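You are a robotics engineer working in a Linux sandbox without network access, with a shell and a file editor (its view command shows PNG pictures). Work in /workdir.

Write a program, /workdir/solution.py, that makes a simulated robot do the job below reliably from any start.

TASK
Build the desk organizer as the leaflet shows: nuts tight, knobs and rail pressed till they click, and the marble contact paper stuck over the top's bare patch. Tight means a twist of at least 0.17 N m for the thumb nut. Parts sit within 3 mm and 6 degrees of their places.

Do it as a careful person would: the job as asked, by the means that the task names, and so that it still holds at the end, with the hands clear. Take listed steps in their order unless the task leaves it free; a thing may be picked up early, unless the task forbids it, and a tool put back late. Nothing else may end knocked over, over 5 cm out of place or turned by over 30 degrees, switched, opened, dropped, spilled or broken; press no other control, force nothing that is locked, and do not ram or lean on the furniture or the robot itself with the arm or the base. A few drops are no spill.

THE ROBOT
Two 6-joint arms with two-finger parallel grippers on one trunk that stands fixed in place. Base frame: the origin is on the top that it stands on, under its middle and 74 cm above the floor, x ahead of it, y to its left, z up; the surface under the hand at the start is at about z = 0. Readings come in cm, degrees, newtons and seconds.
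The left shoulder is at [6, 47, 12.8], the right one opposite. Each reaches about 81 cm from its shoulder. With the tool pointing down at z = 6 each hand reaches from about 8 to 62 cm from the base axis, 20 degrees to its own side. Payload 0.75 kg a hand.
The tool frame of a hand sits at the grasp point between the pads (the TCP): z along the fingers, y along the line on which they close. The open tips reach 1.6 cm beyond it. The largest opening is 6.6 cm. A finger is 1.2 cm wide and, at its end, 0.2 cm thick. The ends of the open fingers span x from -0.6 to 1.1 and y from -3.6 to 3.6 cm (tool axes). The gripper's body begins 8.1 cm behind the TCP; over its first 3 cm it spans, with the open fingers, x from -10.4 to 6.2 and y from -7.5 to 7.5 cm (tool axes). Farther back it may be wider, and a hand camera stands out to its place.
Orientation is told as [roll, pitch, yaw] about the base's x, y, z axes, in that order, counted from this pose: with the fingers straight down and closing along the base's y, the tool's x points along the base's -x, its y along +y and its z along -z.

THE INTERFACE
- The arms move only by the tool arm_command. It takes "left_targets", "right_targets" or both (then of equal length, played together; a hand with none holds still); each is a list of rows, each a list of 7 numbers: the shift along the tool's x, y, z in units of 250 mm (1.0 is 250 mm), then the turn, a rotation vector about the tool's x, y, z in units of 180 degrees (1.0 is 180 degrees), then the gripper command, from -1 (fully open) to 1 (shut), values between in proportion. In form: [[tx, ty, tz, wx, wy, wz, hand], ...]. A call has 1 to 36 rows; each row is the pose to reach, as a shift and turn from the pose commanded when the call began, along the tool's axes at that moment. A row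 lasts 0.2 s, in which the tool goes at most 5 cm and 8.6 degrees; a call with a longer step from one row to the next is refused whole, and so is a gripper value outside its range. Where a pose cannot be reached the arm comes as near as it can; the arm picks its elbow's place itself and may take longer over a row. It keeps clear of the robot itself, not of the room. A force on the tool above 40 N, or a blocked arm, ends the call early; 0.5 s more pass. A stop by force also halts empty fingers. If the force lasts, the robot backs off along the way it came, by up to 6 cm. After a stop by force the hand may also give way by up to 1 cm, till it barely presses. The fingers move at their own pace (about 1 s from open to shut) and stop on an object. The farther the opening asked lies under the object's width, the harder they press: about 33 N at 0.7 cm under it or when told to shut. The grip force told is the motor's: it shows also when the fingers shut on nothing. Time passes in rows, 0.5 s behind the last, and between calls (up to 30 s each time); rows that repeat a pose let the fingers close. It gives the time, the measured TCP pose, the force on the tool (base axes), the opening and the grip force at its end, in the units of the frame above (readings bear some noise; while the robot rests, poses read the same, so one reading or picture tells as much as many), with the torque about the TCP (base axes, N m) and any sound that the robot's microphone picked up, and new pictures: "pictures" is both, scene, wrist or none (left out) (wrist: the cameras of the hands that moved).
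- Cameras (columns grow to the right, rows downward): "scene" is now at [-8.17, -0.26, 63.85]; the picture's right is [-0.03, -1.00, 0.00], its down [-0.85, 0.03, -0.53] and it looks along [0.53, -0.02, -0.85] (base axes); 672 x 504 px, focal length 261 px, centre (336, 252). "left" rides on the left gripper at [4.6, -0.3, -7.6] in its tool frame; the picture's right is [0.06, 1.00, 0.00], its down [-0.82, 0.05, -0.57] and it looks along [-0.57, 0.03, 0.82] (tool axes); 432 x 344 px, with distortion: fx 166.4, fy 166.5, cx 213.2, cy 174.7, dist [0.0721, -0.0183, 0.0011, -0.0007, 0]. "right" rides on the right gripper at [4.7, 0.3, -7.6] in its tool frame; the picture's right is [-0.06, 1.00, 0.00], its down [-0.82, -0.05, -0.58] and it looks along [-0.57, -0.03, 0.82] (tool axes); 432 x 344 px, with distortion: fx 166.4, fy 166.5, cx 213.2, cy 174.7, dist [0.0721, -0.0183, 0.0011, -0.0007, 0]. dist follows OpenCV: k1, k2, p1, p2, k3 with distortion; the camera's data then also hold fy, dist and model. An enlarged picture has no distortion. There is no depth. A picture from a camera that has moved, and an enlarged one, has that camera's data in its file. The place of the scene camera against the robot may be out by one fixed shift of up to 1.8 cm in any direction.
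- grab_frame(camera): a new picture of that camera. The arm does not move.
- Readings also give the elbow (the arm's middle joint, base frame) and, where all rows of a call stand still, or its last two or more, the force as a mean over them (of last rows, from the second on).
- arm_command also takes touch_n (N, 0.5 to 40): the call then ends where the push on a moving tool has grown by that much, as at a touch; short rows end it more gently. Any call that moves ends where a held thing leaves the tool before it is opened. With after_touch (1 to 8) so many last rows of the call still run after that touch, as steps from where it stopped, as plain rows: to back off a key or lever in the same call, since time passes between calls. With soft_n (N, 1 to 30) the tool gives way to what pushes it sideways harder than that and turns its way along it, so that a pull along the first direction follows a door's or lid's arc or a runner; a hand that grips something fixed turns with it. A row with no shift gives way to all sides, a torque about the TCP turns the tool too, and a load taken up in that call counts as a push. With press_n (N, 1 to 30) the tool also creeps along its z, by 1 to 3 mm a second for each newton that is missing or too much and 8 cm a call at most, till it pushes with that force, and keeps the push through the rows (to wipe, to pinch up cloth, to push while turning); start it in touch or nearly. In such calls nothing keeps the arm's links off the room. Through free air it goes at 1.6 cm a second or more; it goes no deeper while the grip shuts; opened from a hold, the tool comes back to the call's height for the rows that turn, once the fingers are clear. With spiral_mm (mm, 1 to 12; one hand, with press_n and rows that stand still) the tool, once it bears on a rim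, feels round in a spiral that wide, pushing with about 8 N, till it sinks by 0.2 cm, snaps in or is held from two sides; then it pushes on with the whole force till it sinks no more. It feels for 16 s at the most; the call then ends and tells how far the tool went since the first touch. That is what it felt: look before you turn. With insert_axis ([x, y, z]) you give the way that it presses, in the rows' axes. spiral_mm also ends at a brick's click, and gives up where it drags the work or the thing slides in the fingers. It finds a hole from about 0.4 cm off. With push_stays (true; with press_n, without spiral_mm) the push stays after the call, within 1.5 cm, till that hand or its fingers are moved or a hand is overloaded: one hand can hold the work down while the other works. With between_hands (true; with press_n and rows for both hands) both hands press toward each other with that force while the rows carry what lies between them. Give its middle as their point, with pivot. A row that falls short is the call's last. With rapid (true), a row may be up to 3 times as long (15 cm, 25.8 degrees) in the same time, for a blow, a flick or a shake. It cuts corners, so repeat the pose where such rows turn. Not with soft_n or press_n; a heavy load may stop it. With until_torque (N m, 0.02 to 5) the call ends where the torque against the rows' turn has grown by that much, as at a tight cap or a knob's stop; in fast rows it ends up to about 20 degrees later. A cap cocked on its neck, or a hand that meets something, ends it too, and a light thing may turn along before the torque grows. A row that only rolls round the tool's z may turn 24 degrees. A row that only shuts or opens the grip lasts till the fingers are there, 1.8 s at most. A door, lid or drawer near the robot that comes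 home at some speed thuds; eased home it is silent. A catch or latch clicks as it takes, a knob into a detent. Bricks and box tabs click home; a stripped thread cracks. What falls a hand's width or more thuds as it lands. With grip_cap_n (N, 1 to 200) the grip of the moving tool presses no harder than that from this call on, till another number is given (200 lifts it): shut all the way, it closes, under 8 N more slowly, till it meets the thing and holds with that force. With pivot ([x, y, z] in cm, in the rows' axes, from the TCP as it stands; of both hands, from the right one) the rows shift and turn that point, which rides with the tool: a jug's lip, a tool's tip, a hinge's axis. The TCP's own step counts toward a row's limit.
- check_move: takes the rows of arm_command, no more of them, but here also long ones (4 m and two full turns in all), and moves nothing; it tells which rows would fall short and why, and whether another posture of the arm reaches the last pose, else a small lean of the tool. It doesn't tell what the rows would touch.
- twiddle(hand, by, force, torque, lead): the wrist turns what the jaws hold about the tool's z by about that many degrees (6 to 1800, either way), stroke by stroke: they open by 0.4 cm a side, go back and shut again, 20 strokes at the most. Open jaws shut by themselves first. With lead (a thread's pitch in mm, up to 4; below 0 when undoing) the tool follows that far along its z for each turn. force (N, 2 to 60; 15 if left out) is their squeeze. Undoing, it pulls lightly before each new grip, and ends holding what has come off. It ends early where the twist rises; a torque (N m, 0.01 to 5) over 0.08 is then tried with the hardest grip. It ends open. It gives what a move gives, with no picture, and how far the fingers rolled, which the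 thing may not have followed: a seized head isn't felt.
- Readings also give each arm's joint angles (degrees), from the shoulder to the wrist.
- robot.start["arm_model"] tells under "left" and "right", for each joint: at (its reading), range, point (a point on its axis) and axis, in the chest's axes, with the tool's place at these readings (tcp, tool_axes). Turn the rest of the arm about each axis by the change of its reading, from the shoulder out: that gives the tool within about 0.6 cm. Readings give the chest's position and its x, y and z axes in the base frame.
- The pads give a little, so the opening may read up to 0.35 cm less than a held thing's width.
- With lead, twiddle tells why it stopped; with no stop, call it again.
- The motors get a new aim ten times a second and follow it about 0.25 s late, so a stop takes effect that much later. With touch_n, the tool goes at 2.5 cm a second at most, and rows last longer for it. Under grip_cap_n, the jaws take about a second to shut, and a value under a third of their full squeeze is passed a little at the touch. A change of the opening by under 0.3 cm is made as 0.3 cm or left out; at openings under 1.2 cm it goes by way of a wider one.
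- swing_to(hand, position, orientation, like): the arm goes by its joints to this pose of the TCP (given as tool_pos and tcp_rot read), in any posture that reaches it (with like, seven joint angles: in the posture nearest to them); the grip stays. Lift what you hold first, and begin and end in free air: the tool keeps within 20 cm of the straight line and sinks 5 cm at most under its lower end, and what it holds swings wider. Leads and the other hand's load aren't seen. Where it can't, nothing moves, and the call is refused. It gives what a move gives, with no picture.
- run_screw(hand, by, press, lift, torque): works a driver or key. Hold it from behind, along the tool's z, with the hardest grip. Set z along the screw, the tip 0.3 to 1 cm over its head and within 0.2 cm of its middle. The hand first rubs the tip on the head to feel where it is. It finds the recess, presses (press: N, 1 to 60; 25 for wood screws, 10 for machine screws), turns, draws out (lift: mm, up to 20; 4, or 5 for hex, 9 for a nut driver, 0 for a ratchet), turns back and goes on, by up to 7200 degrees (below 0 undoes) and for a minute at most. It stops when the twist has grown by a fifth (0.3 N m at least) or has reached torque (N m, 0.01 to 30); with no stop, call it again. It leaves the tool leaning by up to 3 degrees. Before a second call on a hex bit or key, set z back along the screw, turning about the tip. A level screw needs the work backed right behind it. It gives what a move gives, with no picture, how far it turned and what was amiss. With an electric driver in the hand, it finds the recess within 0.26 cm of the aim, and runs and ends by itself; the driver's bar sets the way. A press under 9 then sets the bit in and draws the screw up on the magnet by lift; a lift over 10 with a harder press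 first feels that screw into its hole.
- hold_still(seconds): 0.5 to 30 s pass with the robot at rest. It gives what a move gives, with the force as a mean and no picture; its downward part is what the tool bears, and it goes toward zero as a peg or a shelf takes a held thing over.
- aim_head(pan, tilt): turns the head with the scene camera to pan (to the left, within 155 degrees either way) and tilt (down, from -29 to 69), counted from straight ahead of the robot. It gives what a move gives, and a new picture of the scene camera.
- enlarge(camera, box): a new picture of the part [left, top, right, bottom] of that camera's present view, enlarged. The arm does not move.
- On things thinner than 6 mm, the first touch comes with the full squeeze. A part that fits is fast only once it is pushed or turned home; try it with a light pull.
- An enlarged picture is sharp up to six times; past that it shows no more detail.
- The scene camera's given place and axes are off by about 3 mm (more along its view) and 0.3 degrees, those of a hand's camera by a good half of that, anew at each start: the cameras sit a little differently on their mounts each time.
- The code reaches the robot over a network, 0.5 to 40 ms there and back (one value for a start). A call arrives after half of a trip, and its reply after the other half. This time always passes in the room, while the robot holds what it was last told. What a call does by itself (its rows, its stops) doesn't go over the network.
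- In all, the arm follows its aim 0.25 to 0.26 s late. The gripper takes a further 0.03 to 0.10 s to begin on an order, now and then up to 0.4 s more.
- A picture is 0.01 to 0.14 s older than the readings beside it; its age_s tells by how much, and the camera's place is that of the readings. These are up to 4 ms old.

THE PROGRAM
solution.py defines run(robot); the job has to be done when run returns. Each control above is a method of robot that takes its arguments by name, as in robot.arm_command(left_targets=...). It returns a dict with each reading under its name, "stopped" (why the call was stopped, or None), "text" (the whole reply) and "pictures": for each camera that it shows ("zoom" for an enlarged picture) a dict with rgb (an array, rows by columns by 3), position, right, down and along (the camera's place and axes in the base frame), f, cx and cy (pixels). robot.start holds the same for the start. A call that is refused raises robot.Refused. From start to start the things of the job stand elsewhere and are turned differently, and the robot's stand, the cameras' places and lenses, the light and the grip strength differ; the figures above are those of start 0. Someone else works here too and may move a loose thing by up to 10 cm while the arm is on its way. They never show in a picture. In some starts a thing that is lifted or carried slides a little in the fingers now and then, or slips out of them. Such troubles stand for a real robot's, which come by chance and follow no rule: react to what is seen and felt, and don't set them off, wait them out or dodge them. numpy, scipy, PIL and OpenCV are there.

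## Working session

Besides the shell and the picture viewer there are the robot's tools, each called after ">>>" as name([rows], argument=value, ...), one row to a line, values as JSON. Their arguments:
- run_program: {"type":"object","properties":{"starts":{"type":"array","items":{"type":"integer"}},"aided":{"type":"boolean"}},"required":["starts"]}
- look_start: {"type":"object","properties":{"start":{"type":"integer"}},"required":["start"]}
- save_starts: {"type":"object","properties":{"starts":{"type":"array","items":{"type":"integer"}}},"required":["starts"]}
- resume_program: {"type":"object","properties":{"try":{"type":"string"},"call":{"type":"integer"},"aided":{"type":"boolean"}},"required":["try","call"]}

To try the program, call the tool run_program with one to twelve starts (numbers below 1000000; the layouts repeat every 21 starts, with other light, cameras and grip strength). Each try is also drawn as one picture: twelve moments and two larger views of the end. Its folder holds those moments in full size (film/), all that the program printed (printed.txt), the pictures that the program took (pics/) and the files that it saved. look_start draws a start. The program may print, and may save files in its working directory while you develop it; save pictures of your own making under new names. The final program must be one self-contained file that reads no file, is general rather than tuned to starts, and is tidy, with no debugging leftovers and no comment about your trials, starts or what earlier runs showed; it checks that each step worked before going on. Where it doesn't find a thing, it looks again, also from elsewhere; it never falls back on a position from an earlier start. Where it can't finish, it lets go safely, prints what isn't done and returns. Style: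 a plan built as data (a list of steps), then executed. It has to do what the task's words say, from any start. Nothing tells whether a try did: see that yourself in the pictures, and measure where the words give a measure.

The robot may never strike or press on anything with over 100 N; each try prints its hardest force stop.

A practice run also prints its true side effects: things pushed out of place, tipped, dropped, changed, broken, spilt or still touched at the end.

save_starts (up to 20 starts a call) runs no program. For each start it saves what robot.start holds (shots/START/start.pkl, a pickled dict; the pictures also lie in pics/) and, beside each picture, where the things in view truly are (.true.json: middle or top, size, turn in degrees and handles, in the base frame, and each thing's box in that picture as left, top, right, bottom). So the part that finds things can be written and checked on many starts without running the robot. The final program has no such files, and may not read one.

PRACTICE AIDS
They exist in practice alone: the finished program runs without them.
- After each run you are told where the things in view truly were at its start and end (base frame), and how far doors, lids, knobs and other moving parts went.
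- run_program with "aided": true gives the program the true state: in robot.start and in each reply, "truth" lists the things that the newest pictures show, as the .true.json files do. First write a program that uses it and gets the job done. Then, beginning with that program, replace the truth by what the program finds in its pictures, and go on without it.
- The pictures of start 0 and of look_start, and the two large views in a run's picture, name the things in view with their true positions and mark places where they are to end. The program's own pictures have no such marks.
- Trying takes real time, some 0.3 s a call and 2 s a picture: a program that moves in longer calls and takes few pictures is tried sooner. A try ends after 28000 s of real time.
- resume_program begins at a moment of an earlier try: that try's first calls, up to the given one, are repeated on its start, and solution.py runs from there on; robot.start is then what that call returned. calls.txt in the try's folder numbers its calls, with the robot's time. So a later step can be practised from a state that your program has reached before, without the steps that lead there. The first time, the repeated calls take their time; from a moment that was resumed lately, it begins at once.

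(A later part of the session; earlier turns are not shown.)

View /workdir/runs/003_start0/pics/004_zoom.png

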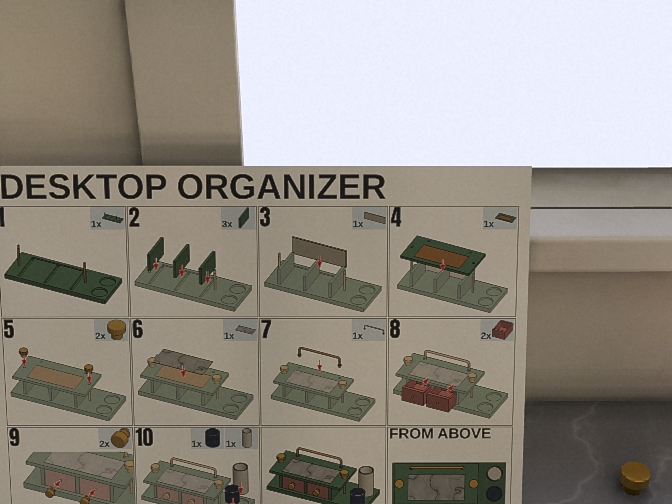

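View /workdir/runs/003_start0/film.png

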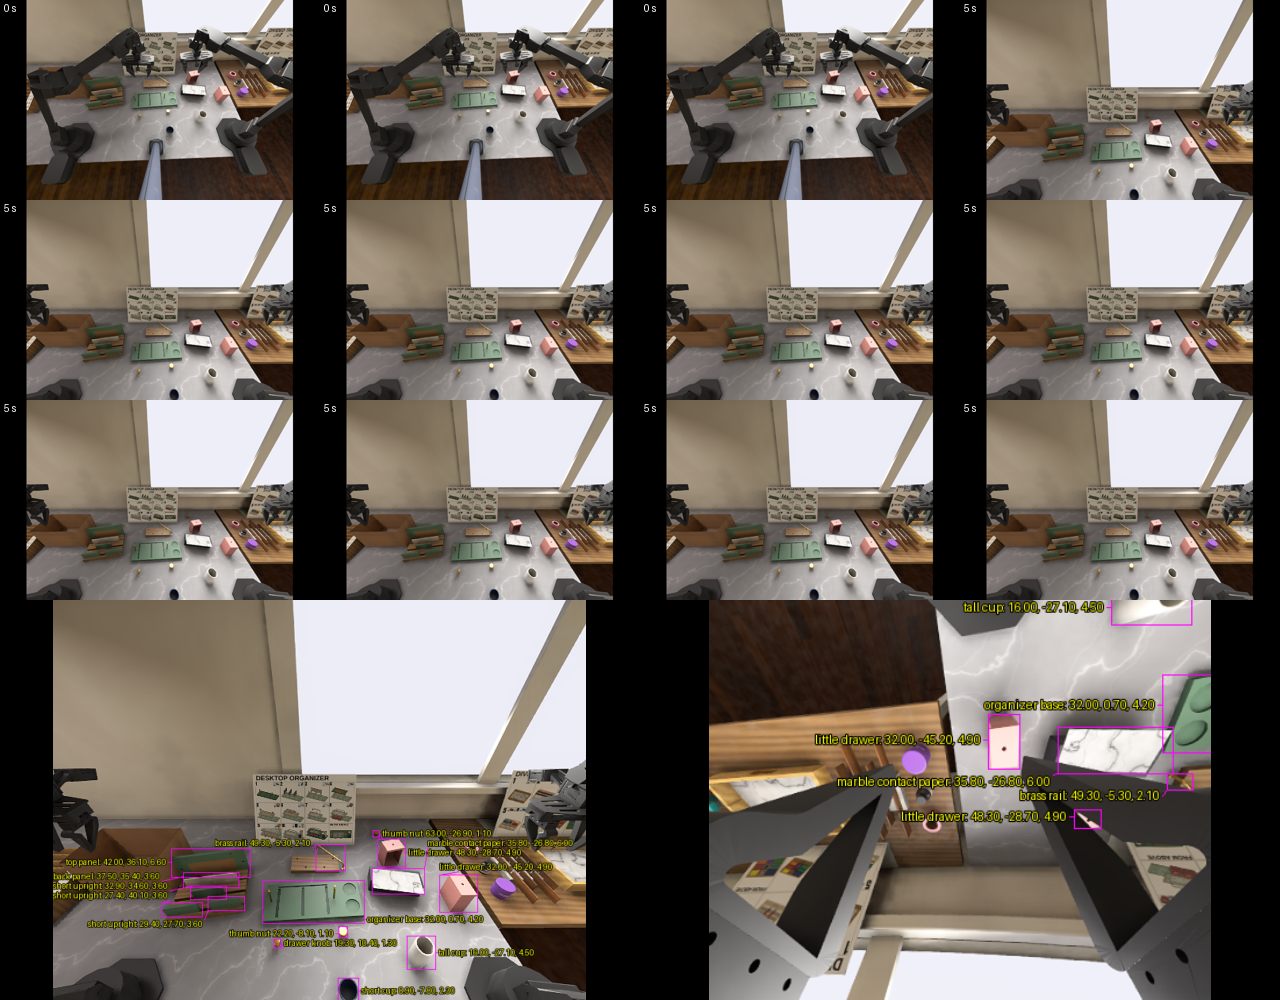

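```bash
cd /workdir; cat > solution.py <<'E'
import numpy as np
def proj(p,X):
    d=np.array(X,float)-p['position']
    return np.array([p['cx']+p['f']*(d@p['right'])/(d@p['along']),p['cy']+p['f']*(d@p['down'])/(d@p['along'])])
def zoom(robot,cam,p,X,w):
    u,v=proj(p,X); H,W=p['rgb'].shape[:2]; h=w*H/W
    return robot.enlarge(camera=cam,box=[int(u-w/2),int(v-h/2),int(u+w/2),int(v+h/2)])
def run(robot):
    r=robot.swing_to(hand='left',position=[25,60,35],orientation=[0,0,0])
    r=robot.swing_to(hand='right',position=[25,-60,35],orientation=[0,0,0])
    r=robot.aim_head(pan=0,tilt=55)
    p=r['pictures']['scene']
    for X,w in (([32,0.7,2],128),([35,35,4],112),([47,-1,2],80),([35.8,-26.8,5],80),([48.3,-28.7,5],56),([22.2,-8.1,1],32),([19.3,10.4,1],32),([16,-27,4],56)):
        zoom(robot,'scene',p,X,w)
    r=robot.swing_to(hand='left',position=[50,5,25],orientation=[0,-90,0]); print(r['text'])
    r=robot.grab_frame(camera='left');p=r['pictures']['left']
    r=robot.grab_frame(camera='scene')
    for box in ([100,0,316,172],[100,100,316,272]):
        robot.enlarge(camera='left',box=box)
E
cat > mont.py <<'E'
import sys,cv2,numpy as np
# mont.py cols scale files...
cols=int(sys.argv[1]);sc=float(sys.argv[2]);fs=sys.argv[3:]
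ims=[cv2.imread(f) for f in fs]
H=max(i.shape[0] for i in ims);W=max(i.shape[1] for i in ims)
out=np.zeros((H*((len(ims)+cols-1)//cols),W*cols,3),np.uint8)
for k,(i,f) in enumerate(zip(ims,fs)):
    s=min(H/i.shape[0],W/i.shape[1]); i=cv2.resize(i,None,fx=s,fy=s,interpolation=cv2.INTER_CUBIC)[:H,:W].copy()
    cv2.putText(i,f.split('/')[-1][:-4],(4,int(14/sc)),0,0.45/sc,(0,255,255),max(1,int(1/sc)))
    out[k//cols*H:k//cols*H+i.shape[0],k%cols*W:k%cols*W+i.shape[1]]=i
cv2.imwrite('/workdir/m.png',cv2.resize(out,None,fx=sc,fy=sc,interpolation=cv2.INTER_AREA))
E
```

```text
(no output)
```

>>> run_program(starts=[0], aided=true)

```text
start 0: the program ran to its end; ended at 9 s after 16 calls; force stops 0; side effects: none; picture: runs/004_start0/film.png
truly, at the start (base frame, cm): organizer base middle [32.0, 0.7, 4.2], turned -87.0 degrees; short upright middle [27.4, 40.1, 3.6], turned -81.0 degrees; short upright middle [29.4, 27.7, 3.6], turned -81.0 degrees; short upright middle [32.9, 34.6, 3.6], turned -81.0 degrees; back panel middle [37.5, 35.4, 3.6], turned -81.0 degrees; top panel middle [42.0, 36.1, 6.6], turned -81.0 degrees; little drawer middle [48.3, -28.7, 4.9], turned 103.0 degrees; little drawer middle [32.0, -45.2, 4.9], turned -179.0 degrees; tall cup middle [16.0, -27.1, 4.5], turned -104.0 degrees; short cup middle [8.9, -7.8, 2.3], turned -84.0 degrees; marble contact paper middle [35.8, -26.8, 6.0], turned -98.0 degrees; thumb nut middle [22.2, -8.1, 1.1], turned 173.0 degrees; thumb nut middle [63.0, -26.9, 1.1], turned 103.0 degrees; drawer knob middle [53.0, 30.0, 1.3], turned 25.0 degrees; drawer knob middle [19.3, 10.4, 1.3], turned 72.0 degrees; brass rail middle [49.3, -5.3, 2.1], turned 46.0 degrees
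truly, at the end (base frame, cm): organizer base middle [32.0, 0.7, 4.2], turned -87.0 degrees; short upright middle [27.4, 40.1, 3.6], turned -81.0 degrees; short upright middle [29.4, 27.7, 3.6], turned -81.0 degrees; short upright middle [32.9, 34.6, 3.6], turned -81.0 degrees; back panel middle [37.5, 35.4, 3.6], turned -81.0 degrees; top panel middle [42.0, 36.1, 6.6], turned -81.0 degrees; little drawer middle [48.3, -28.7, 4.9], turned 103.0 degrees; little drawer middle [32.0, -45.2, 4.9], turned -179.0 degrees; tall cup middle [16.0, -27.1, 4.5], turned -104.0 degrees; short cup middle [8.9, -7.8, 2.3], turned -84.0 degrees; marble contact paper middle [35.8, -26.8, 6.0], turned -98.0 degrees; thumb nut middle [22.2, -8.1, 1.1], turned 173.0 degrees; thumb nut middle [63.0, -26.9, 1.1], turned 103.0 degrees; drawer knob middle [19.3, 10.4, 1.3], turned 72.0 degrees; brass rail middle [49.3, -5.3, 2.1], turned 46.0 degrees; organizer leaflet middle [65.4, 4.6, 13.9], turned -90.0 degrees
time_s: 8.8
left_tool_pos: [50.0, 5.27, 23.63]
left_tcp_rot: [44.8, -88.1, -44.3]
left_contact_force: [-5.4, 9.3, 0.6]
left_torque: [0.07, 0.04, 0.17]
left_grip_width: 6.6
left_grasp_force: 0.1
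left_joint angles: [60.2, 31.0, 0.0, 81.3, -100.6, 62.5, 113.1]
left_elbow: [16.2, 29.21, 35.51]
right_tool_pos: [25.24, -60.08, 34.6]
right_tcp_rot: [0.7, 0.8, 0.1]
right_contact_force: [3.8, -0.4, 1.7]
right_torque: [-0.13, -0.01, -0.12]
right_grip_width: 6.6
right_grasp_force: 0.0
right_joint angles: [-34.3, -18.9, 0.0, 86.5, 0.1, 113.5, -34.4]
right_elbow: [2.59, -44.69, 43.11]
chest position: [0.01, -0.01, 12.79]
chest axes: [[1.0, 0.0, 0.0], [0.0, 1.0, 0.0], [0.0, 0.0, 1.0]]
head pan, tilt: [0.1, 55.0]
```

```bash
cd /workdir; P=runs/004_start0/pics; ls $P | grep png | tr '\n' ' '; python3 mont.py 2 1 $P/00[4-7]_zoom.png; cp m.png m1.png; python3 mont.py 3 0.7 $P/00[89]_zoom.png $P/01[0156]_zoom.png
```

```text
000_left.png 000_right.png 000_scene.png 003_scene.png 004_zoom.png 005_zoom.png 006_zoom.png 007_zoom.png 008_zoom.png 009_zoom.png 010_zoom.png 011_zoom.png 013_left.png 014_scene.png 015_zoom.png 016_zoom.png 
```

View /workdir/m1.png

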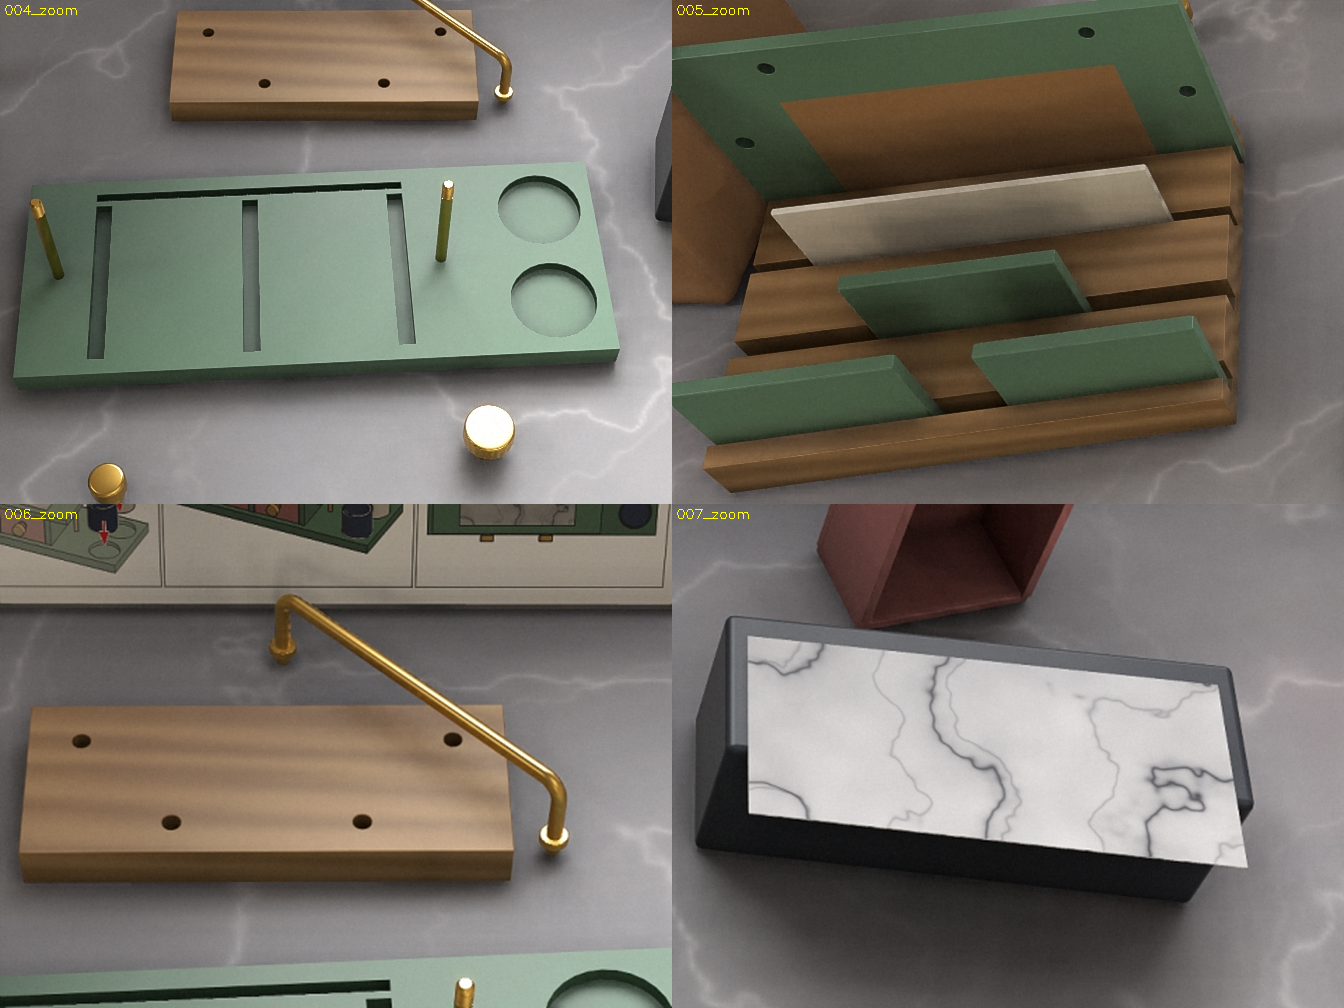

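View /workdir/m.png

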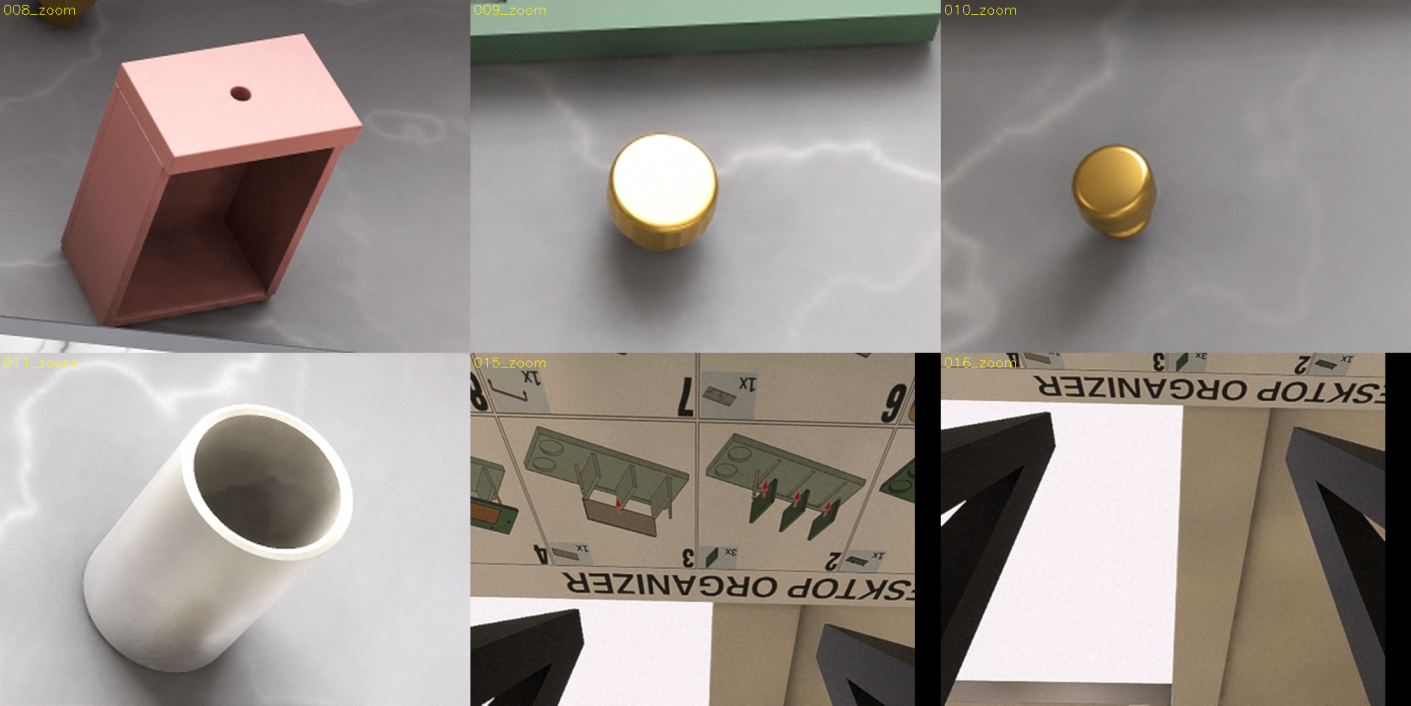

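```bash
cd /workdir; mkdir -p src dev; cat > solution.py <<'E'
import numpy as np, pickle, time, os
from scipy.spatial.transform import Rotation as Rot
D=np.diag([-1.,1,-1])
LOG=[]
def rpy(R): return [float(v) for v in Rot.from_matrix(R@D).as_euler('xyz',degrees=True)]
def mat(e): return Rot.from_euler('xyz',e,degrees=True).as_matrix()@D
def proj(p,X):
    d=np.array(X,float)-p['position']
    return np.array([p['cx']+p['f']*(d@p['right'])/(d@p['along']),p['cy']+p['f']*(d@p['down'])/(d@p['along'])])
def run(robot):
    print(os.getcwd(),os.listdir('.')[:20],os.cpu_count())
    def call(name,tag=None,**k):
        t=time.time()
        try: r=getattr(robot,name)(**k)
        except robot.Refused as e:
            print('refused',name,k,e); return None
        LOG.append((name,tag,k,r,time.time()-t)); return r
    T0=time.time()
    LOG.append(('start',None,{},robot.start,0))
    B=[t for t in robot.start['truth'] if t['name']=='organizer base'][0]; print(B)
    c=np.array(B['centre']); c[2]=1.2
    call('swing_to',hand='left',position=[25,55,35],orientation=[0,0,0])
    call('swing_to',hand='right',position=[25,-55,35],orientation=[0,0,0])
    p=call('aim_head',pan=0,tilt=58)['pictures']['scene']
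    u,v=proj(p,c); call('enlarge','base',camera='scene',box=[u-68,v-55,u+68,v+47])
    rng=np.random.default_rng(1)
    for hand,s in (('left',1),('right',-1)):
        call('swing_to',hand=hand,position=[32,s*20,30],orientation=[0,0,0])
        for i in range(22):
            yaw=-s*50+rng.uniform(-120,120)
            R=Rot.from_euler('z',yaw,degrees=True).as_matrix()@mat([rng.uniform(-20,20),rng.uniform(-30,25),0])
            d=rng.uniform(17,24)
            pos=c-R@np.array([2+rng.uniform(-2,2),rng.uniform(-4,4),d]); pos[2]=max(pos[2],19)
            if call('swing_to','cal',hand=hand,position=list(pos),orientation=rpy(R)):
                call('hold_still',seconds=0.5)
                call('grab_frame','cal',camera=hand)
        call('swing_to',hand=hand,position=[c[0]+2,c[1],16],orientation=[0,0,0])
        call('hold_still','step0',seconds=1)
        if hand=='left':
          for ax in range(3):
            for k,st in enumerate([1]*8+[-1]*16+[1]*8):
                row=[0]*6+[-1]; row[ax]=st*0.1/25
                call('arm_command','step',**{hand+'_targets':[row]},pictures='wrist' if k%4==3 else 'none')
        call('swing_to',hand=hand,position=[25,s*55,35],orientation=[0,0,0])
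    print('real',time.time()-T0)
    pickle.dump(LOG,open('log.pkl','wb'))
E
```

```text
(no output)
```

>>> run_program(starts=[0,2,12], aided=true)

```text
start 0: the program ran to its end; ended at 149 s after 192 calls; force stops 0; side effects: none; picture: runs/005_start0/film.png
truly, at the start (base frame, cm): organizer base middle [32.0, 0.7, 4.2], turned -87.0 degrees; short upright middle [27.4, 40.1, 3.6], turned -81.0 degrees; short upright middle [29.4, 27.7, 3.6], turned -81.0 degrees; short upright middle [32.9, 34.6, 3.6], turned -81.0 degrees; back panel middle [37.5, 35.4, 3.6], turned -81.0 degrees; top panel middle [42.0, 36.1, 6.6], turned -81.0 degrees; little drawer middle [48.3, -28.7, 4.9], turned 103.0 degrees; little drawer middle [32.0, -45.2, 4.9], turned -179.0 degrees; tall cup middle [16.0, -27.1, 4.5], turned -104.0 degrees; short cup middle [8.9, -7.8, 2.3], turned -84.0 degrees; marble contact paper middle [35.8, -26.8, 6.0], turned -98.0 degrees; thumb nut middle [22.2, -8.1, 1.1], turned 173.0 degrees; thumb nut middle [63.0, -26.9, 1.1], turned 103.0 degrees; drawer knob middle [53.0, 30.0, 1.3], turned 25.0 degrees; drawer knob middle [19.3, 10.4, 1.3], turned 72.0 degrees; brass rail middle [49.3, -5.3, 2.1], turned 46.0 degrees
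truly, at the end (base frame, cm): organizer base middle [32.0, 0.7, 4.2], turned -87.0 degrees; short upright middle [27.4, 40.1, 3.6], turned -81.0 degrees; short upright middle [29.4, 27.7, 3.6], turned -81.0 degrees; short upright middle [32.9, 34.6, 3.6], turned -81.0 degrees; back panel middle [37.5, 35.4, 3.6], turned -81.0 degrees; top panel middle [42.0, 36.1, 6.6], turned -81.0 degrees; little drawer middle [48.3, -28.7, 4.9], turned 103.0 degrees; little drawer middle [32.0, -45.2, 4.9], turned -179.0 degrees; tall cup middle [16.0, -27.1, 4.5], turned -104.0 degrees; short cup middle [8.9, -7.8, 2.3], turned -84.0 degrees; marble contact paper middle [35.8, -26.8, 6.0], turned -98.0 degrees; thumb nut middle [22.2, -8.1, 1.1], turned 173.0 degrees; thumb nut middle [63.0, -26.9, 1.1], turned 103.0 degrees; drawer knob middle [53.0, 30.0, 1.3], turned 25.0 degrees; drawer knob middle [19.3, 10.4, 1.3], turned 72.0 degrees; brass rail middle [49.3, -5.3, 2.1], turned 46.0 degrees
182006350162), np.float64(19.744056794196247)], 'orientation': [7.744913388116613, -1.3161182827170252, 80.06275625962563]} it found no way there; nothing moved
refused swing_to {'hand': 'right', 'position': [np.float64(36.57190247519711), np.float64(0.790369660788397), np.float64(20.654598936834834)], 'orientation': [-11.099725362149098, 0.912837455484008, -39.37103524094329]} it found no way there; nothing moved
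refused swing_to {'hand': 'right', 'position': [np.float64(29.73243523059491), np.float64(4.3576142748885065), np.float64(20.08779761341193)], 'orientation': [9.294433493024185, 3.100289626721082, 136.70400434887856]} it found no way there; nothing moved
refused swing_to {'hand': 'right', 'position': [np.float64(34.441227877517825), np.float64(-1.6940551049300054), np.float64(22.23649969899388)], 'orientation': [-12.52825282584766, 7.107916748912762, -61.8658598760385]} it found no way there; nothing moved
refused swing_to {'hand': 'right', 'position': [np.float64(27.41298050533451), np.float64(6.973063936269814), np.float64(22.041002137328096)], 'orientation': [0.4121299895474154, -22.079841873940826, -32.95512818862296]} it found no way there; nothing moved
refused swing_to {'hand': 'right', 'position': [np.float64(30.21203938896705), np.float64(5.819428356703466), np.float64(21.64898909168423)], 'orientation': [-13.006578484095051, -19.45107058020385, -58.96307663907624]} it found no way there; nothing moved
refused swing_to {'hand': 'right', 'position': [np.float64(26.25159898417845), np.float64(3.9490234928762478), np.float64(23.787378120562607)], 'orientation': [11.861844418737213, 6.9373198689386815, 158.99632084799418]} it found no way there; nothing moved
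refused swing_to {'hand': 'right', 'position': [np.float64(28.75839744653231), np.float64(8.858007864288524), np.float64(20.613312869147013)], 'orientation': [-5.589444612654283, -24.852723082657004, -41.65474548379392]} it found no way there; nothing moved
refused swing_to {'hand': 'right', 'position': [np.float64(38.187378467186605), np.float64(10.17030630627078), np.float64(20.07898139733228)], 'orientation': [-16.091373696624395, 10.751944928098752, -0.801282724512261]} it found no way there; nothing moved
refused swing_to {'hand': 'right', 'position': [np.float64(33.09441251684091), np.float64(5.815209892619442), np.float64(24.151028514442185)], 'orientation': [-3.413993554350053, -4.521798004194092, -18.05114080022706]} it found no way there; nothing moved
real 192.67660665512085

start 2: the program ran to its end; ended at 148 s after 194 calls; force stops 0; side effects: none; picture: runs/005_start2/film.png
truly, at the start (base frame, cm): organizer base middle [26.8, 2.0, 4.2], turned -90.0 degrees; short upright middle [17.8, 37.4, 3.6], turned -83.0 degrees; short upright middle [19.5, 24.9, 3.6], turned -83.0 degrees; short upright middle [23.2, 31.7, 3.6], turned -83.0 degrees; back panel middle [27.8, 32.3, 3.6], turned -83.0 degrees; top panel middle [32.3, 32.9, 6.6], turned -83.0 degrees; little drawer middle [46.3, -18.2, 4.9], turned -75.0 degrees; little drawer middle [20.2, -20.9, 4.9], turned -77.0 degrees; tall cup middle [31.9, -50.3, 4.5], turned -60.0 degrees; short cup middle [10.3, -0.2, 2.3], turned 20.0 degrees; marble contact paper middle [33.9, -26.2, 6.0], turned -89.0 degrees; thumb nut middle [16.4, 1.0, 1.1], turned -42.0 degrees; thumb nut middle [21.2, -31.1, 1.1], turned 140.0 degrees; drawer knob middle [48.4, 10.5, 1.3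], turned -152.0 degrees; drawer knob middle [48.9, -29.3, 1.3], turned -32.0 degrees; brass rail middle [41.7, 12.2, 0.4], turned 131.0 degrees
truly, at the end (base frame, cm): organizer base middle [26.8, 2.0, 4.2], turned -90.0 degrees; short upright middle [17.8, 37.4, 3.6], turned -83.0 degrees; short upright middle [19.5, 24.9, 3.6], turned -83.0 degrees; short upright middle [23.2, 31.7, 3.6], turned -83.0 degrees; back panel middle [27.8, 32.3, 3.6], turned -83.0 degrees; top panel middle [32.3, 32.9, 6.6], turned -83.0 degrees; little drawer middle [46.3, -18.2, 4.9], turned -75.0 degrees; little drawer middle [20.2, -20.9, 4.9], turned -77.0 degrees; tall cup middle [31.9, -50.3, 4.5], turned -60.0 degrees; short cup middle [10.3, -0.2, 2.3], turned 20.0 degrees; marble contact paper middle [33.9, -26.2, 6.0], turned -89.0 degrees; thumb nut middle [16.4, 1.0, 1.1], turned -42.0 degrees; thumb nut middle [21.2, -31.1, 1.1], turned 140.0 degrees; drawer knob middle [48.4, 10.5, 1.3], turned -152.0 degrees; drawer knob middle [48.9, -29.3, 1.3], turned -32.0 degrees; brass rail middle [41.7, 12.2, 0.4], turned 131.0 degrees
182006350163), np.float64(19.744056794196247)], 'orientation': [7.744913388116613, -1.3161182827170252, 80.06275625962563]} it found no way there; nothing moved
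refused swing_to {'hand': 'right', 'position': [np.float64(31.371902475197118), np.float64(2.090369660788397), np.float64(20.654598936834834)], 'orientation': [-11.099725362149098, 0.912837455484008, -39.37103524094329]} it found no way there; nothing moved
refused swing_to {'hand': 'right', 'position': [np.float64(24.53243523059491), np.float64(5.657614274888506), np.float64(20.08779761341193)], 'orientation': [9.294433493024185, 3.100289626721082, 136.70400434887856]} it found no way there; nothing moved
refused swing_to {'hand': 'right', 'position': [np.float64(29.241227877517822), np.float64(-0.3940551049300054), np.float64(22.23649969899388)], 'orientation': [-12.52825282584766, 7.107916748912762, -61.8658598760385]} it found no way there; nothing moved
refused swing_to {'hand': 'right', 'position': [np.float64(22.212980505334507), np.float64(8.273063936269814), np.float64(22.041002137328096)], 'orientation': [0.4121299895474154, -22.079841873940826, -32.95512818862296]} it found no way there; nothing moved
refused swing_to {'hand': 'right', 'position': [np.float64(25.01203938896705), np.float64(7.119428356703466), np.float64(21.64898909168423)], 'orientation': [-13.006578484095051, -19.45107058020385, -58.96307663907624]} it found no way there; nothing moved
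refused swing_to {'hand': 'right', 'position': [np.float64(21.051598984178447), np.float64(5.249023492876248), np.float64(23.787378120562607)], 'orientation': [11.861844418737213, 6.9373198689386815, 158.99632084799418]} it found no way there; nothing moved
refused swing_to {'hand': 'right', 'position': [np.float64(23.55839744653231), np.float64(10.158007864288525), np.float64(20.613312869147013)], 'orientation': [-5.589444612654283, -24.852723082657004, -41.65474548379392]} it found no way there; nothing moved
refused swing_to {'hand': 'right', 'position': [np.float64(32.9873784671866), np.float64(11.47030630627078), np.float64(20.07898139733228)], 'orientation': [-16.091373696624395, 10.751944928098752, -0.801282724512261]} it found no way there; nothing moved
refused swing_to {'hand': 'right', 'position': [np.float64(27.89441251684091), np.float64(7.115209892619442), np.float64(24.151028514442185)], 'orientation': [-3.413993554350053, -4.521798004194092, -18.05114080022706]} it found no way there; nothing moved
real 199.03943276405334

start 12: the program ran to its end; ended at 147 s after 194 calls; force stops 0; side effects: none; picture: runs/005_start12/film.png
truly, at the start (base frame, cm): organizer base middle [34.4, 3.7, 4.2], turned -90.0 degrees; short upright middle [20.0, 42.4, 3.6], turned -88.0 degrees; short upright middle [20.5, 29.8, 3.6], turned -88.0 degrees; short upright middle [24.9, 36.3, 3.6], turned -88.0 degrees; back panel middle [29.5, 36.5, 3.6], turned -88.0 degrees; top panel middle [34.1, 36.7, 6.6], turned -88.0 degrees; little drawer middle [49.8, -16.8, 4.9], turned -56.0 degrees; little drawer middle [46.2, -40.3, 4.9], turned -178.0 degrees; tall cup middle [17.2, -27.3, 4.5], turned 28.0 degrees; short cup middle [14.9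, 5.3, 2.3], turned 104.0 degrees; marble contact paper middle [38.4, -27.6, 6.0], turned -87.0 degrees; thumb nut middle [26.4, -28.1, 1.1], turned 119.0 degrees; thumb nut middle [21.9, -15.8, 1.1], turned 145.0 degrees; drawer knob middle [52.7, -0.9, 1.3], turned -83.0 degrees; drawer knob middle [52.4, 15.5, 1.3], turned 4.0 degrees; brass rail middle [50.0, 1.8, 3.2], turned -100.0 degrees
truly, at the end (base frame, cm): organizer base middle [34.4, 3.7, 4.2], turned -90.0 degrees; short upright middle [20.0, 42.4, 3.6], turned -88.0 degrees; short upright middle [20.5, 29.8, 3.6], turned -88.0 degrees; short upright middle [24.9, 36.3, 3.6], turned -88.0 degrees; back panel middle [29.5, 36.5, 3.6], turned -88.0 degrees; top panel middle [34.1, 36.7, 6.6], turned -88.0 degrees; little drawer middle [49.8, -16.8, 4.9], turned -56.0 degrees; little drawer middle [46.2, -40.3, 4.9], turned -178.0 degrees; tall cup middle [17.2, -27.3, 4.5], turned 28.0 degrees; short cup middle [14.9, 5.3, 2.3], turned 104.0 degrees; marble contact paper middle [38.4, -27.6, 6.0], turned -87.0 degrees; thumb nut middle [26.4, -28.1, 1.1], turned 119.0 degrees; thumb nut middle [21.9, -15.8, 1.1], turned 145.0 degrees; drawer knob middle [52.7, -0.9, 1.3], turned -83.0 degrees; drawer knob middle [52.4, 15.5, 1.3], turned 4.0 degrees; brass rail middle [50.0, 1.8, 3.2], turned -100.0 degrees
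hing moved
refused swing_to {'hand': 'right', 'position': [np.float64(38.97190247519711), np.float64(3.790369660788397), np.float64(20.654598936834834)], 'orientation': [-11.099725362149098, 0.912837455484008, -39.37103524094329]} it found no way there; nothing moved
refused swing_to {'hand': 'right', 'position': [np.float64(32.13243523059491), np.float64(7.3576142748885065), np.float64(20.08779761341193)], 'orientation': [9.294433493024185, 3.100289626721082, 136.70400434887856]} it found no way there; nothing moved
refused swing_to {'hand': 'right', 'position': [np.float64(36.841227877517824), np.float64(1.3059448950699948), np.float64(22.23649969899388)], 'orientation': [-12.52825282584766, 7.107916748912762, -61.8658598760385]} it found no way there; nothing moved
refused swing_to {'hand': 'right', 'position': [np.float64(29.812980505334508), np.float64(9.973063936269813), np.float64(22.041002137328096)], 'orientation': [0.4121299895474154, -22.079841873940826, -32.95512818862296]} it found no way there; nothing moved
refused swing_to {'hand': 'right', 'position': [np.float64(32.61203938896705), np.float64(8.819428356703465), np.float64(21.64898909168423)], 'orientation': [-13.006578484095051, -19.45107058020385, -58.96307663907624]} it found no way there; nothing moved
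refused swing_to {'hand': 'right', 'position': [np.float64(28.65159898417845), np.float64(6.949023492876248), np.float64(23.787378120562607)], 'orientation': [11.861844418737213, 6.9373198689386815, 158.99632084799418]} it found no way there; nothing moved
refused swing_to {'hand': 'right', 'position': [np.float64(31.15839744653231), np.float64(11.858007864288524), np.float64(20.613312869147013)], 'orientation': [-5.589444612654283, -24.852723082657004, -41.65474548379392]} it found no way there; nothing moved
refused swing_to {'hand': 'right', 'position': [np.float64(40.5873784671866), np.float64(13.170306306270781), np.float64(20.07898139733228)], 'orientation': [-16.091373696624395, 10.751944928098752, -0.801282724512261]} it found no way there; nothing moved
refused swing_to {'hand': 'right', 'position': [np.float64(35.49441251684091), np.float64(8.815209892619443), np.float64(24.151028514442185)], 'orientation': [-3.413993554350053, -4.521798004194092, -18.05114080022706]} it found no way there; nothing moved
refused swing_to {'hand': 'right', 'position': [np.float64(36.4), np.float64(3.7), 16], 'orientation': [0, 0, 0]} it found no way there; nothing moved
real 194.81815886497498
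```

```bash
ls /workdir/runs
```

```text
002_start1
003_start0
004_start0
005_start0
005_start12
005_start2
```

```bash
cd /workdir; ls runs/005_start0; head -c 600 runs/005_start0/printed.txt; echo; grep -c refused runs/005_start0/printed.txt; python3 -c "
import pickle,numpy as np,collections
L=pickle.load(open('runs/005_start0/log.pkl','rb'))
d=collections.defaultdict(list)
for n,tag,k,r,t in L: d[(n,k.get('pictures'))].append(t)
for k,v in d.items(): print(k,len(v),np.round(np.mean(v),2))
for n,tag,k,r,t in L:
    if tag in('step','step0'): print(np.round(np.array(k.get('left_targets',[[0]*7])[0][:3])*250),r['left_tool_pos'],r['left_tcp_rot'],r['left_contact_force'])
" | awk 'NR<45 || (NR>72)'
```

```text
calls.txt
film
film.png
log.pkl
pics
printed.txt
solution.py
/workdir/runs/005_start0 ['.link', 'solution.py', 'printed.txt', 'pics'] 2
{'name': 'organizer base', 'centre': [32.0, 0.7, 4.2], 'size': [31.0, 12.0, 8.4], 'yaw': -87.0, 'tilt': 0, 'foot_top_z': [0.0, 8.4]}
refused swing_to {'hand': 'left', 'position': [np.float64(28.49331051402434), np.float64(-3.820111968709802), np.float64(19.785459864914127)], 'orientation': [-9.507466382326005, 11.270056994652897, -121.1707422377241]} it found no way there; nothing moved
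refused swing_to {'hand': 'left', 'position': [np.float64(38.10257638725755), np.float64(-2.058998403693316), np.float64(19.32041451832
24
('start', None) 1 0.0
('swing_to', None) 28 1.76
('aim_head', None) 1 1.94
('enlarge', None) 1 0.79
('hold_still', None) 22 1.19
('grab_frame', None) 20 1.11
('arm_command', 'none') 72 0.73
('arm_command', 'wrist') 24 1.48
[0 0 0] [34.06, 1.04, 15.0] [1.1, 0.7, -0.1] [-8.2, 16.0, -4.1]
[1. 0. 0.] [34.06, 1.03, 15.0] [1.1, 0.7, -0.1] [-7.5, 13.7, -3.8]
[1. 0. 0.] [33.95, 0.96, 15.02] [1.1, 0.7, 0.0] [-8.1, 13.1, -3.3]
[1. 0. 0.] [33.9, 0.92, 15.02] [1.0, 0.6, 0.0] [1.3, 0.5, 0.7]
[1. 0. 0.] [33.78, 0.8, 14.99] [1.0, 0.6, -0.1] [4.1, -5.0, 4.3]
[1. 0. 0.] [33.71, 0.87, 14.7] [1.2, 0.7, -0.1] [6.0, -8.1, 3.5]
[1. 0. 0.] [33.59, 0.85, 14.56] [1.4, 0.8, -0.1] [6.3, -10.3, 2.9]
[1. 0. 0.] [33.47, 0.89, 14.09] [1.7, 1.0, -0.1] [7.6, -12.5, 2.9]
[1. 0. 0.] [33.45, 0.87, 14.1] [1.7, 1.0, -0.1] [6.6, -8.9, 0.9]
[-1.  0.  0.] [33.43, 0.89, 14.11] [1.8, 1.0, -0.1] [3.6, -2.5, -1.0]
[-1.  0.  0.] [33.43, 0.89, 14.12] [1.8, 1.0, -0.1] [2.2, -3.0, -1.3]
[-1.  0.  0.] [33.42, 0.89, 14.14] [1.8, 1.0, -0.1] [-1.8, 5.6, -3.9]
[-1.  0.  0.] [33.42, 0.9, 14.26] [1.8, 1.0, -0.1] [-4.8, 7.8, -3.7]
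[-1.  0.  0.] [33.48, 0.83, 14.62] [1.5, 0.9, -0.1] [-6.6, 11.4, -4.6]
[-1.  0.  0.] [33.49, 0.79, 14.71] [1.4, 0.8, -0.1] [-7.4, 11.2, -5.2]
[-1.  0.  0.] [33.49, 0.79, 14.78] [1.3, 0.8, -0.1] [-7.6, 13.2, -4.2]
[-1.  0.  0.] [33.6, 0.76, 14.96] [1.1, 0.6, -0.1] [-9.2, 14.9, -4.5]
[-1.  0.  0.] [33.69, 0.72, 14.93] [1.1, 0.6, 0.0] [-9.4, 15.4, -5.4]
[-1.  0.  0.] [33.84, 0.77, 14.99] [1.1, 0.6, 0.0] [-10.1, 14.2, -4.6]
[-1.  0.  0.] [33.9, 0.7, 14.93] [1.1, 0.6, 0.0] [-9.8, 14.0, -4.5]
[-1.  0.  0.] [34.02, 0.78, 15.0] [1.1, 0.6, 0.0] [-9.8, 16.3, -3.9]
[-1.  0.  0.] [34.05, 0.75, 14.97] [1.1, 0.6, 0.0] [-10.3, 14.6, -5.6]
[-1.  0.  0.] [34.2, 0.7, 14.97] [1.1, 0.6, 0.0] [-11.0, 15.4, -4.8]
[-1.  0.  0.] [34.36, 0.77, 14.96] [1.1, 0.6, 0.0] [-10.0, 15.4, -5.6]
[-1.  0.  0.] [34.39, 0.73, 14.94] [1.1, 0.7, 0.0] [-9.5, 15.7, -6.4]
[1. 0. 0.] [34.4, 0.72, 14.94] [1.1, 0.6, 0.0] [-10.3, 14.9, -4.3]
[1. 0. 0.] [34.41, 0.73, 14.94] [1.1, 0.6, 0.0] [-2.8, 3.9, -0.2]
[1. 0. 0.] [34.43, 0.68, 14.92] [1.0, 0.6, 0.0] [2.9, -5.3, 3.2]
[1. 0. 0.] [34.38, 0.71, 14.75] [1.2, 0.7, 0.0] [5.1, -8.7, 3.3]
[1. 0. 0.] [34.37, 0.73, 14.7] [1.2, 0.7, 0.0] [5.8, -9.9, 3.2]
[1. 0. 0.] [34.39, 0.77, 14.4] [1.5, 0.9, 0.0] [7.7, -12.7, 3.8]
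[1. 0. 0.] [34.34, 0.83, 14.13] [1.7, 1.0, 0.0] [9.0, -14.7, 3.5]
[1. 0. 0.] [34.25, 0.82, 14.11] [1.8, 1.0, 0.0] [10.9, -16.0, 3.0]
[0. 1. 0.] [34.2, 0.86, 13.89] [1.9, 1.1, 0.0] [11.7, -17.4, 2.2]
[0. 1. 0.] [34.15, 1.01, 13.91] [2.0, 1.1, 0.0] [10.7, -17.2, 3.0]
[0. 1. 0.] [34.12, 1.05, 13.89] [2.0, 1.2, 0.0] [10.7, -17.5, 2.8]
[0. 1. 0.] [33.85, 0.58, 13.82] [2.0, 1.1, 0.0] [11.3, -17.9, 3.8]
[0. 0. 1.] [33.84, 0.61, 13.81] [2.0, 1.1, 0.0] [10.7, -17.9, 2.9]
[0. 0. 1.] [33.82, 0.63, 13.7] [2.0, 1.1, 0.0] [10.3, -19.6, 2.8]
[0. 0. 1.] [33.84, 0.61, 13.71] [1.9, 1.0, 0.0] [10.1, -18.0, 2.6]
[0. 0. 1.] [33.85, 0.59, 13.7] [1.8, 1.0, 0.0] [9.3, -16.3, 2.9]
[0. 0. 1.] [33.83, 0.65, 13.41] [2.0, 1.1, 0.0] [11.2, -17.7, 3.4]
[0. 0. 1.] [33.86, 0.64, 13.34] [2.0, 1.1, 0.0] [10.4, -18.2, 2.6]
[0. 0. 1.] [33.87, 0.62, 13.31] [1.9, 1.0, 0.0] [10.0, -16.9, 3.8]
[0. 0. 1.] [33.88, 0.59, 13.23] [1.8, 1.0, 0.0] [9.3, -16.3, 3.6]
[ 0.  0. -1.] [33.88, 0.6, 13.22] [1.8, 1.0, 0.0] [9.8, -16.9, 3.0]
[ 0.  0. -1.] [33.83, 0.69, 13.25] [2.1, 1.2, 0.0] [-0.1, -2.5, -3.3]
[ 0.  0. -1.] [33.84, 0.7, 13.3] [2.0, 1.1, 0.0] [9.5, -17.2, 1.9]
[ 0.  0. -1.] [33.78, 0.78, 13.4] [2.2, 1.2, 0.0] [-2.0, 3.2, -4.5]
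[ 0.  0. -1.] [33.78, 0.79, 13.43] [2.2, 1.2, 0.0] [1.9, -4.5, -1.1]
[ 0.  0. -1.] [33.78, 0.79, 13.45] [2.2, 1.2, 0.0] [2.6, -4.6, -2.8]
[ 0.  0. -1.] [33.78, 0.79, 13.75] [2.2, 1.2, 0.0] [-2.2, 3.9, -4.2]
[ 0.  0. -1.] [33.8, 0.77, 13.92] [2.1, 1.1, 0.0] [-0.4, 0.4, -2.6]
[ 0.  0. -1.] [33.78, 0.81, 13.96] [2.2, 1.2, 0.0] [-2.0, 2.5, -4.0]
[ 0.  0. -1.] [33.79, 0.76, 14.19] [2.0, 1.1, 0.0] [-3.5, 4.7, -3.8]
[ 0.  0. -1.] [33.78, 0.79, 14.24] [2.1, 1.1, 0.0] [-3.3, 4.5, -3.9]
[ 0.  0. -1.] [33.8, 0.79, 14.49] [1.9, 1.1, 0.0] [-0.5, 2.4, -3.0]
[ 0.  0. -1.] [33.77, 0.83, 14.53] [2.0, 1.1, 0.0] [-3.1, 5.4, -4.3]
[ 0.  0. -1.] [33.82, 0.75, 14.92] [1.7, 0.9, 0.0] [-5.5, 8.5, -4.4]
[ 0.  0. -1.] [33.81, 0.8, 15.03] [1.7, 0.9, 0.0] [-5.1, 7.7, -4.7]
[ 0.  0. -1.] [33.81, 0.8, 15.07] [1.7, 0.9, 0.0] [-4.2, 6.5, -3.7]
[0. 0. 1.] [33.81, 0.8, 15.08] [1.7, 0.9, 0.0] [-1.5, 0.1, -0.5]
[0. 0. 1.] [33.85, 0.73, 15.08] [1.5, 0.8, 0.0] [2.6, -5.4, 1.4]
[0. 0. 1.] [33.89, 0.68, 15.08] [1.4, 0.7, 0.0] [5.4, -9.0, 3.0]
[0. 0. 1.] [33.9, 0.69, 15.08] [1.4, 0.7, 0.0] [3.0, -5.1, 2.5]
[0. 0. 1.] [33.89, 0.67, 14.84] [1.4, 0.7, 0.0] [5.3, -11.0, 3.5]
[0. 0. 1.] [33.91, 0.69, 14.68] [1.4, 0.8, 0.0] [7.0, -11.8, 4.1]
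[0. 0. 1.] [33.9, 0.66, 14.52] [1.5, 0.8, 0.0] [7.4, -12.7, 3.2]
[0. 0. 1.] [33.92, 0.66, 14.43] [1.5, 0.8, 0.0] [7.3, -11.9, 3.0]
[0 0 0] [25.1, 55.06, 34.67] [-0.3, 0.6, 0.1] [1.4, 0.2, 0.3]
```

```bash
cd /workdir; cat > dev/h.py <<'E'
import cv2,numpy as np,json
im=cv2.imread('runs/004_start0/pics/004_zoom.png')
src=np.float32([[34,186],[584,162],[620,348],[14,377]]);S=40
dst=np.float32([[-15.5,6],[15.5,6],[15.5,-6],[-15.5,-6]])
px=lambda p:np.float32([(p[0]+17)*S,(7.5-p[1])*S])
H=cv2.getPerspectiveTransform(src,np.float32([px(p) for p in dst]))
o=cv2.warpPerspective(im,H,(34*S,15*S),flags=cv2.INTER_CUBIC)
for x in range(-16,17):
    for y in range(-7,8): cv2.circle(o,tuple(int(v) for v in px((x,y))),1,(0,0,255) if x%5==0 or y%5==0 else (255,0,0),-1)
cv2.imwrite('m.png',o)
j=json.load(open('runs/004_start0/pics/004_zoom.json'));print(j)
R=np.array([j['right'],j['down'],j['along']]).T
for u,v in src:
    d=R@[(u+.5-j['cx'])/j['f'],(v+.5-j['cy'])/j['f'],1];print(j['position']+d*(1.2-j['position'][2])/d[2])
c,s=np.cos(np.radians(-87)),np.sin(np.radians(-87))
print(dst@np.array([[c,s],[-s,c]])+[32,.7])
E
python3 dev/h.py; P=runs/005_start0/pics; cp m.png m1.png; python3 mont.py 3 1 $(ls $P/0*_left.png | sed -n 2,7p) ; cp m.png m2.png; python3 mont.py 2 1 runs/004_start0/pics/014_scene.png runs/004_start0/pics/013_left.png
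```

```text
{'position': [-7.76, 0.01, 64.29], 'right': [0.0016, -1.0, 0.0], 'down': [-0.819, -0.0013, -0.5738], 'along': [0.5738, 0.0009, -0.819], 'f': 1370.8, 'cx': 351.8, 'cy': 194.2, 'age_s': 0.049}
[36.94330048 17.98148954  1.2       ]
[ 38.6737139  -13.20925249   1.2       ]
[ 26.65045723 -13.9321965    1.2       ]
[24.91392807 17.39228209  1.2       ]
[[ 37.18056989  16.49277353]
 [ 38.80298453 -14.46474205]
 [ 26.81943011 -15.09277353]
 [ 25.19701547  15.86474205]]
```

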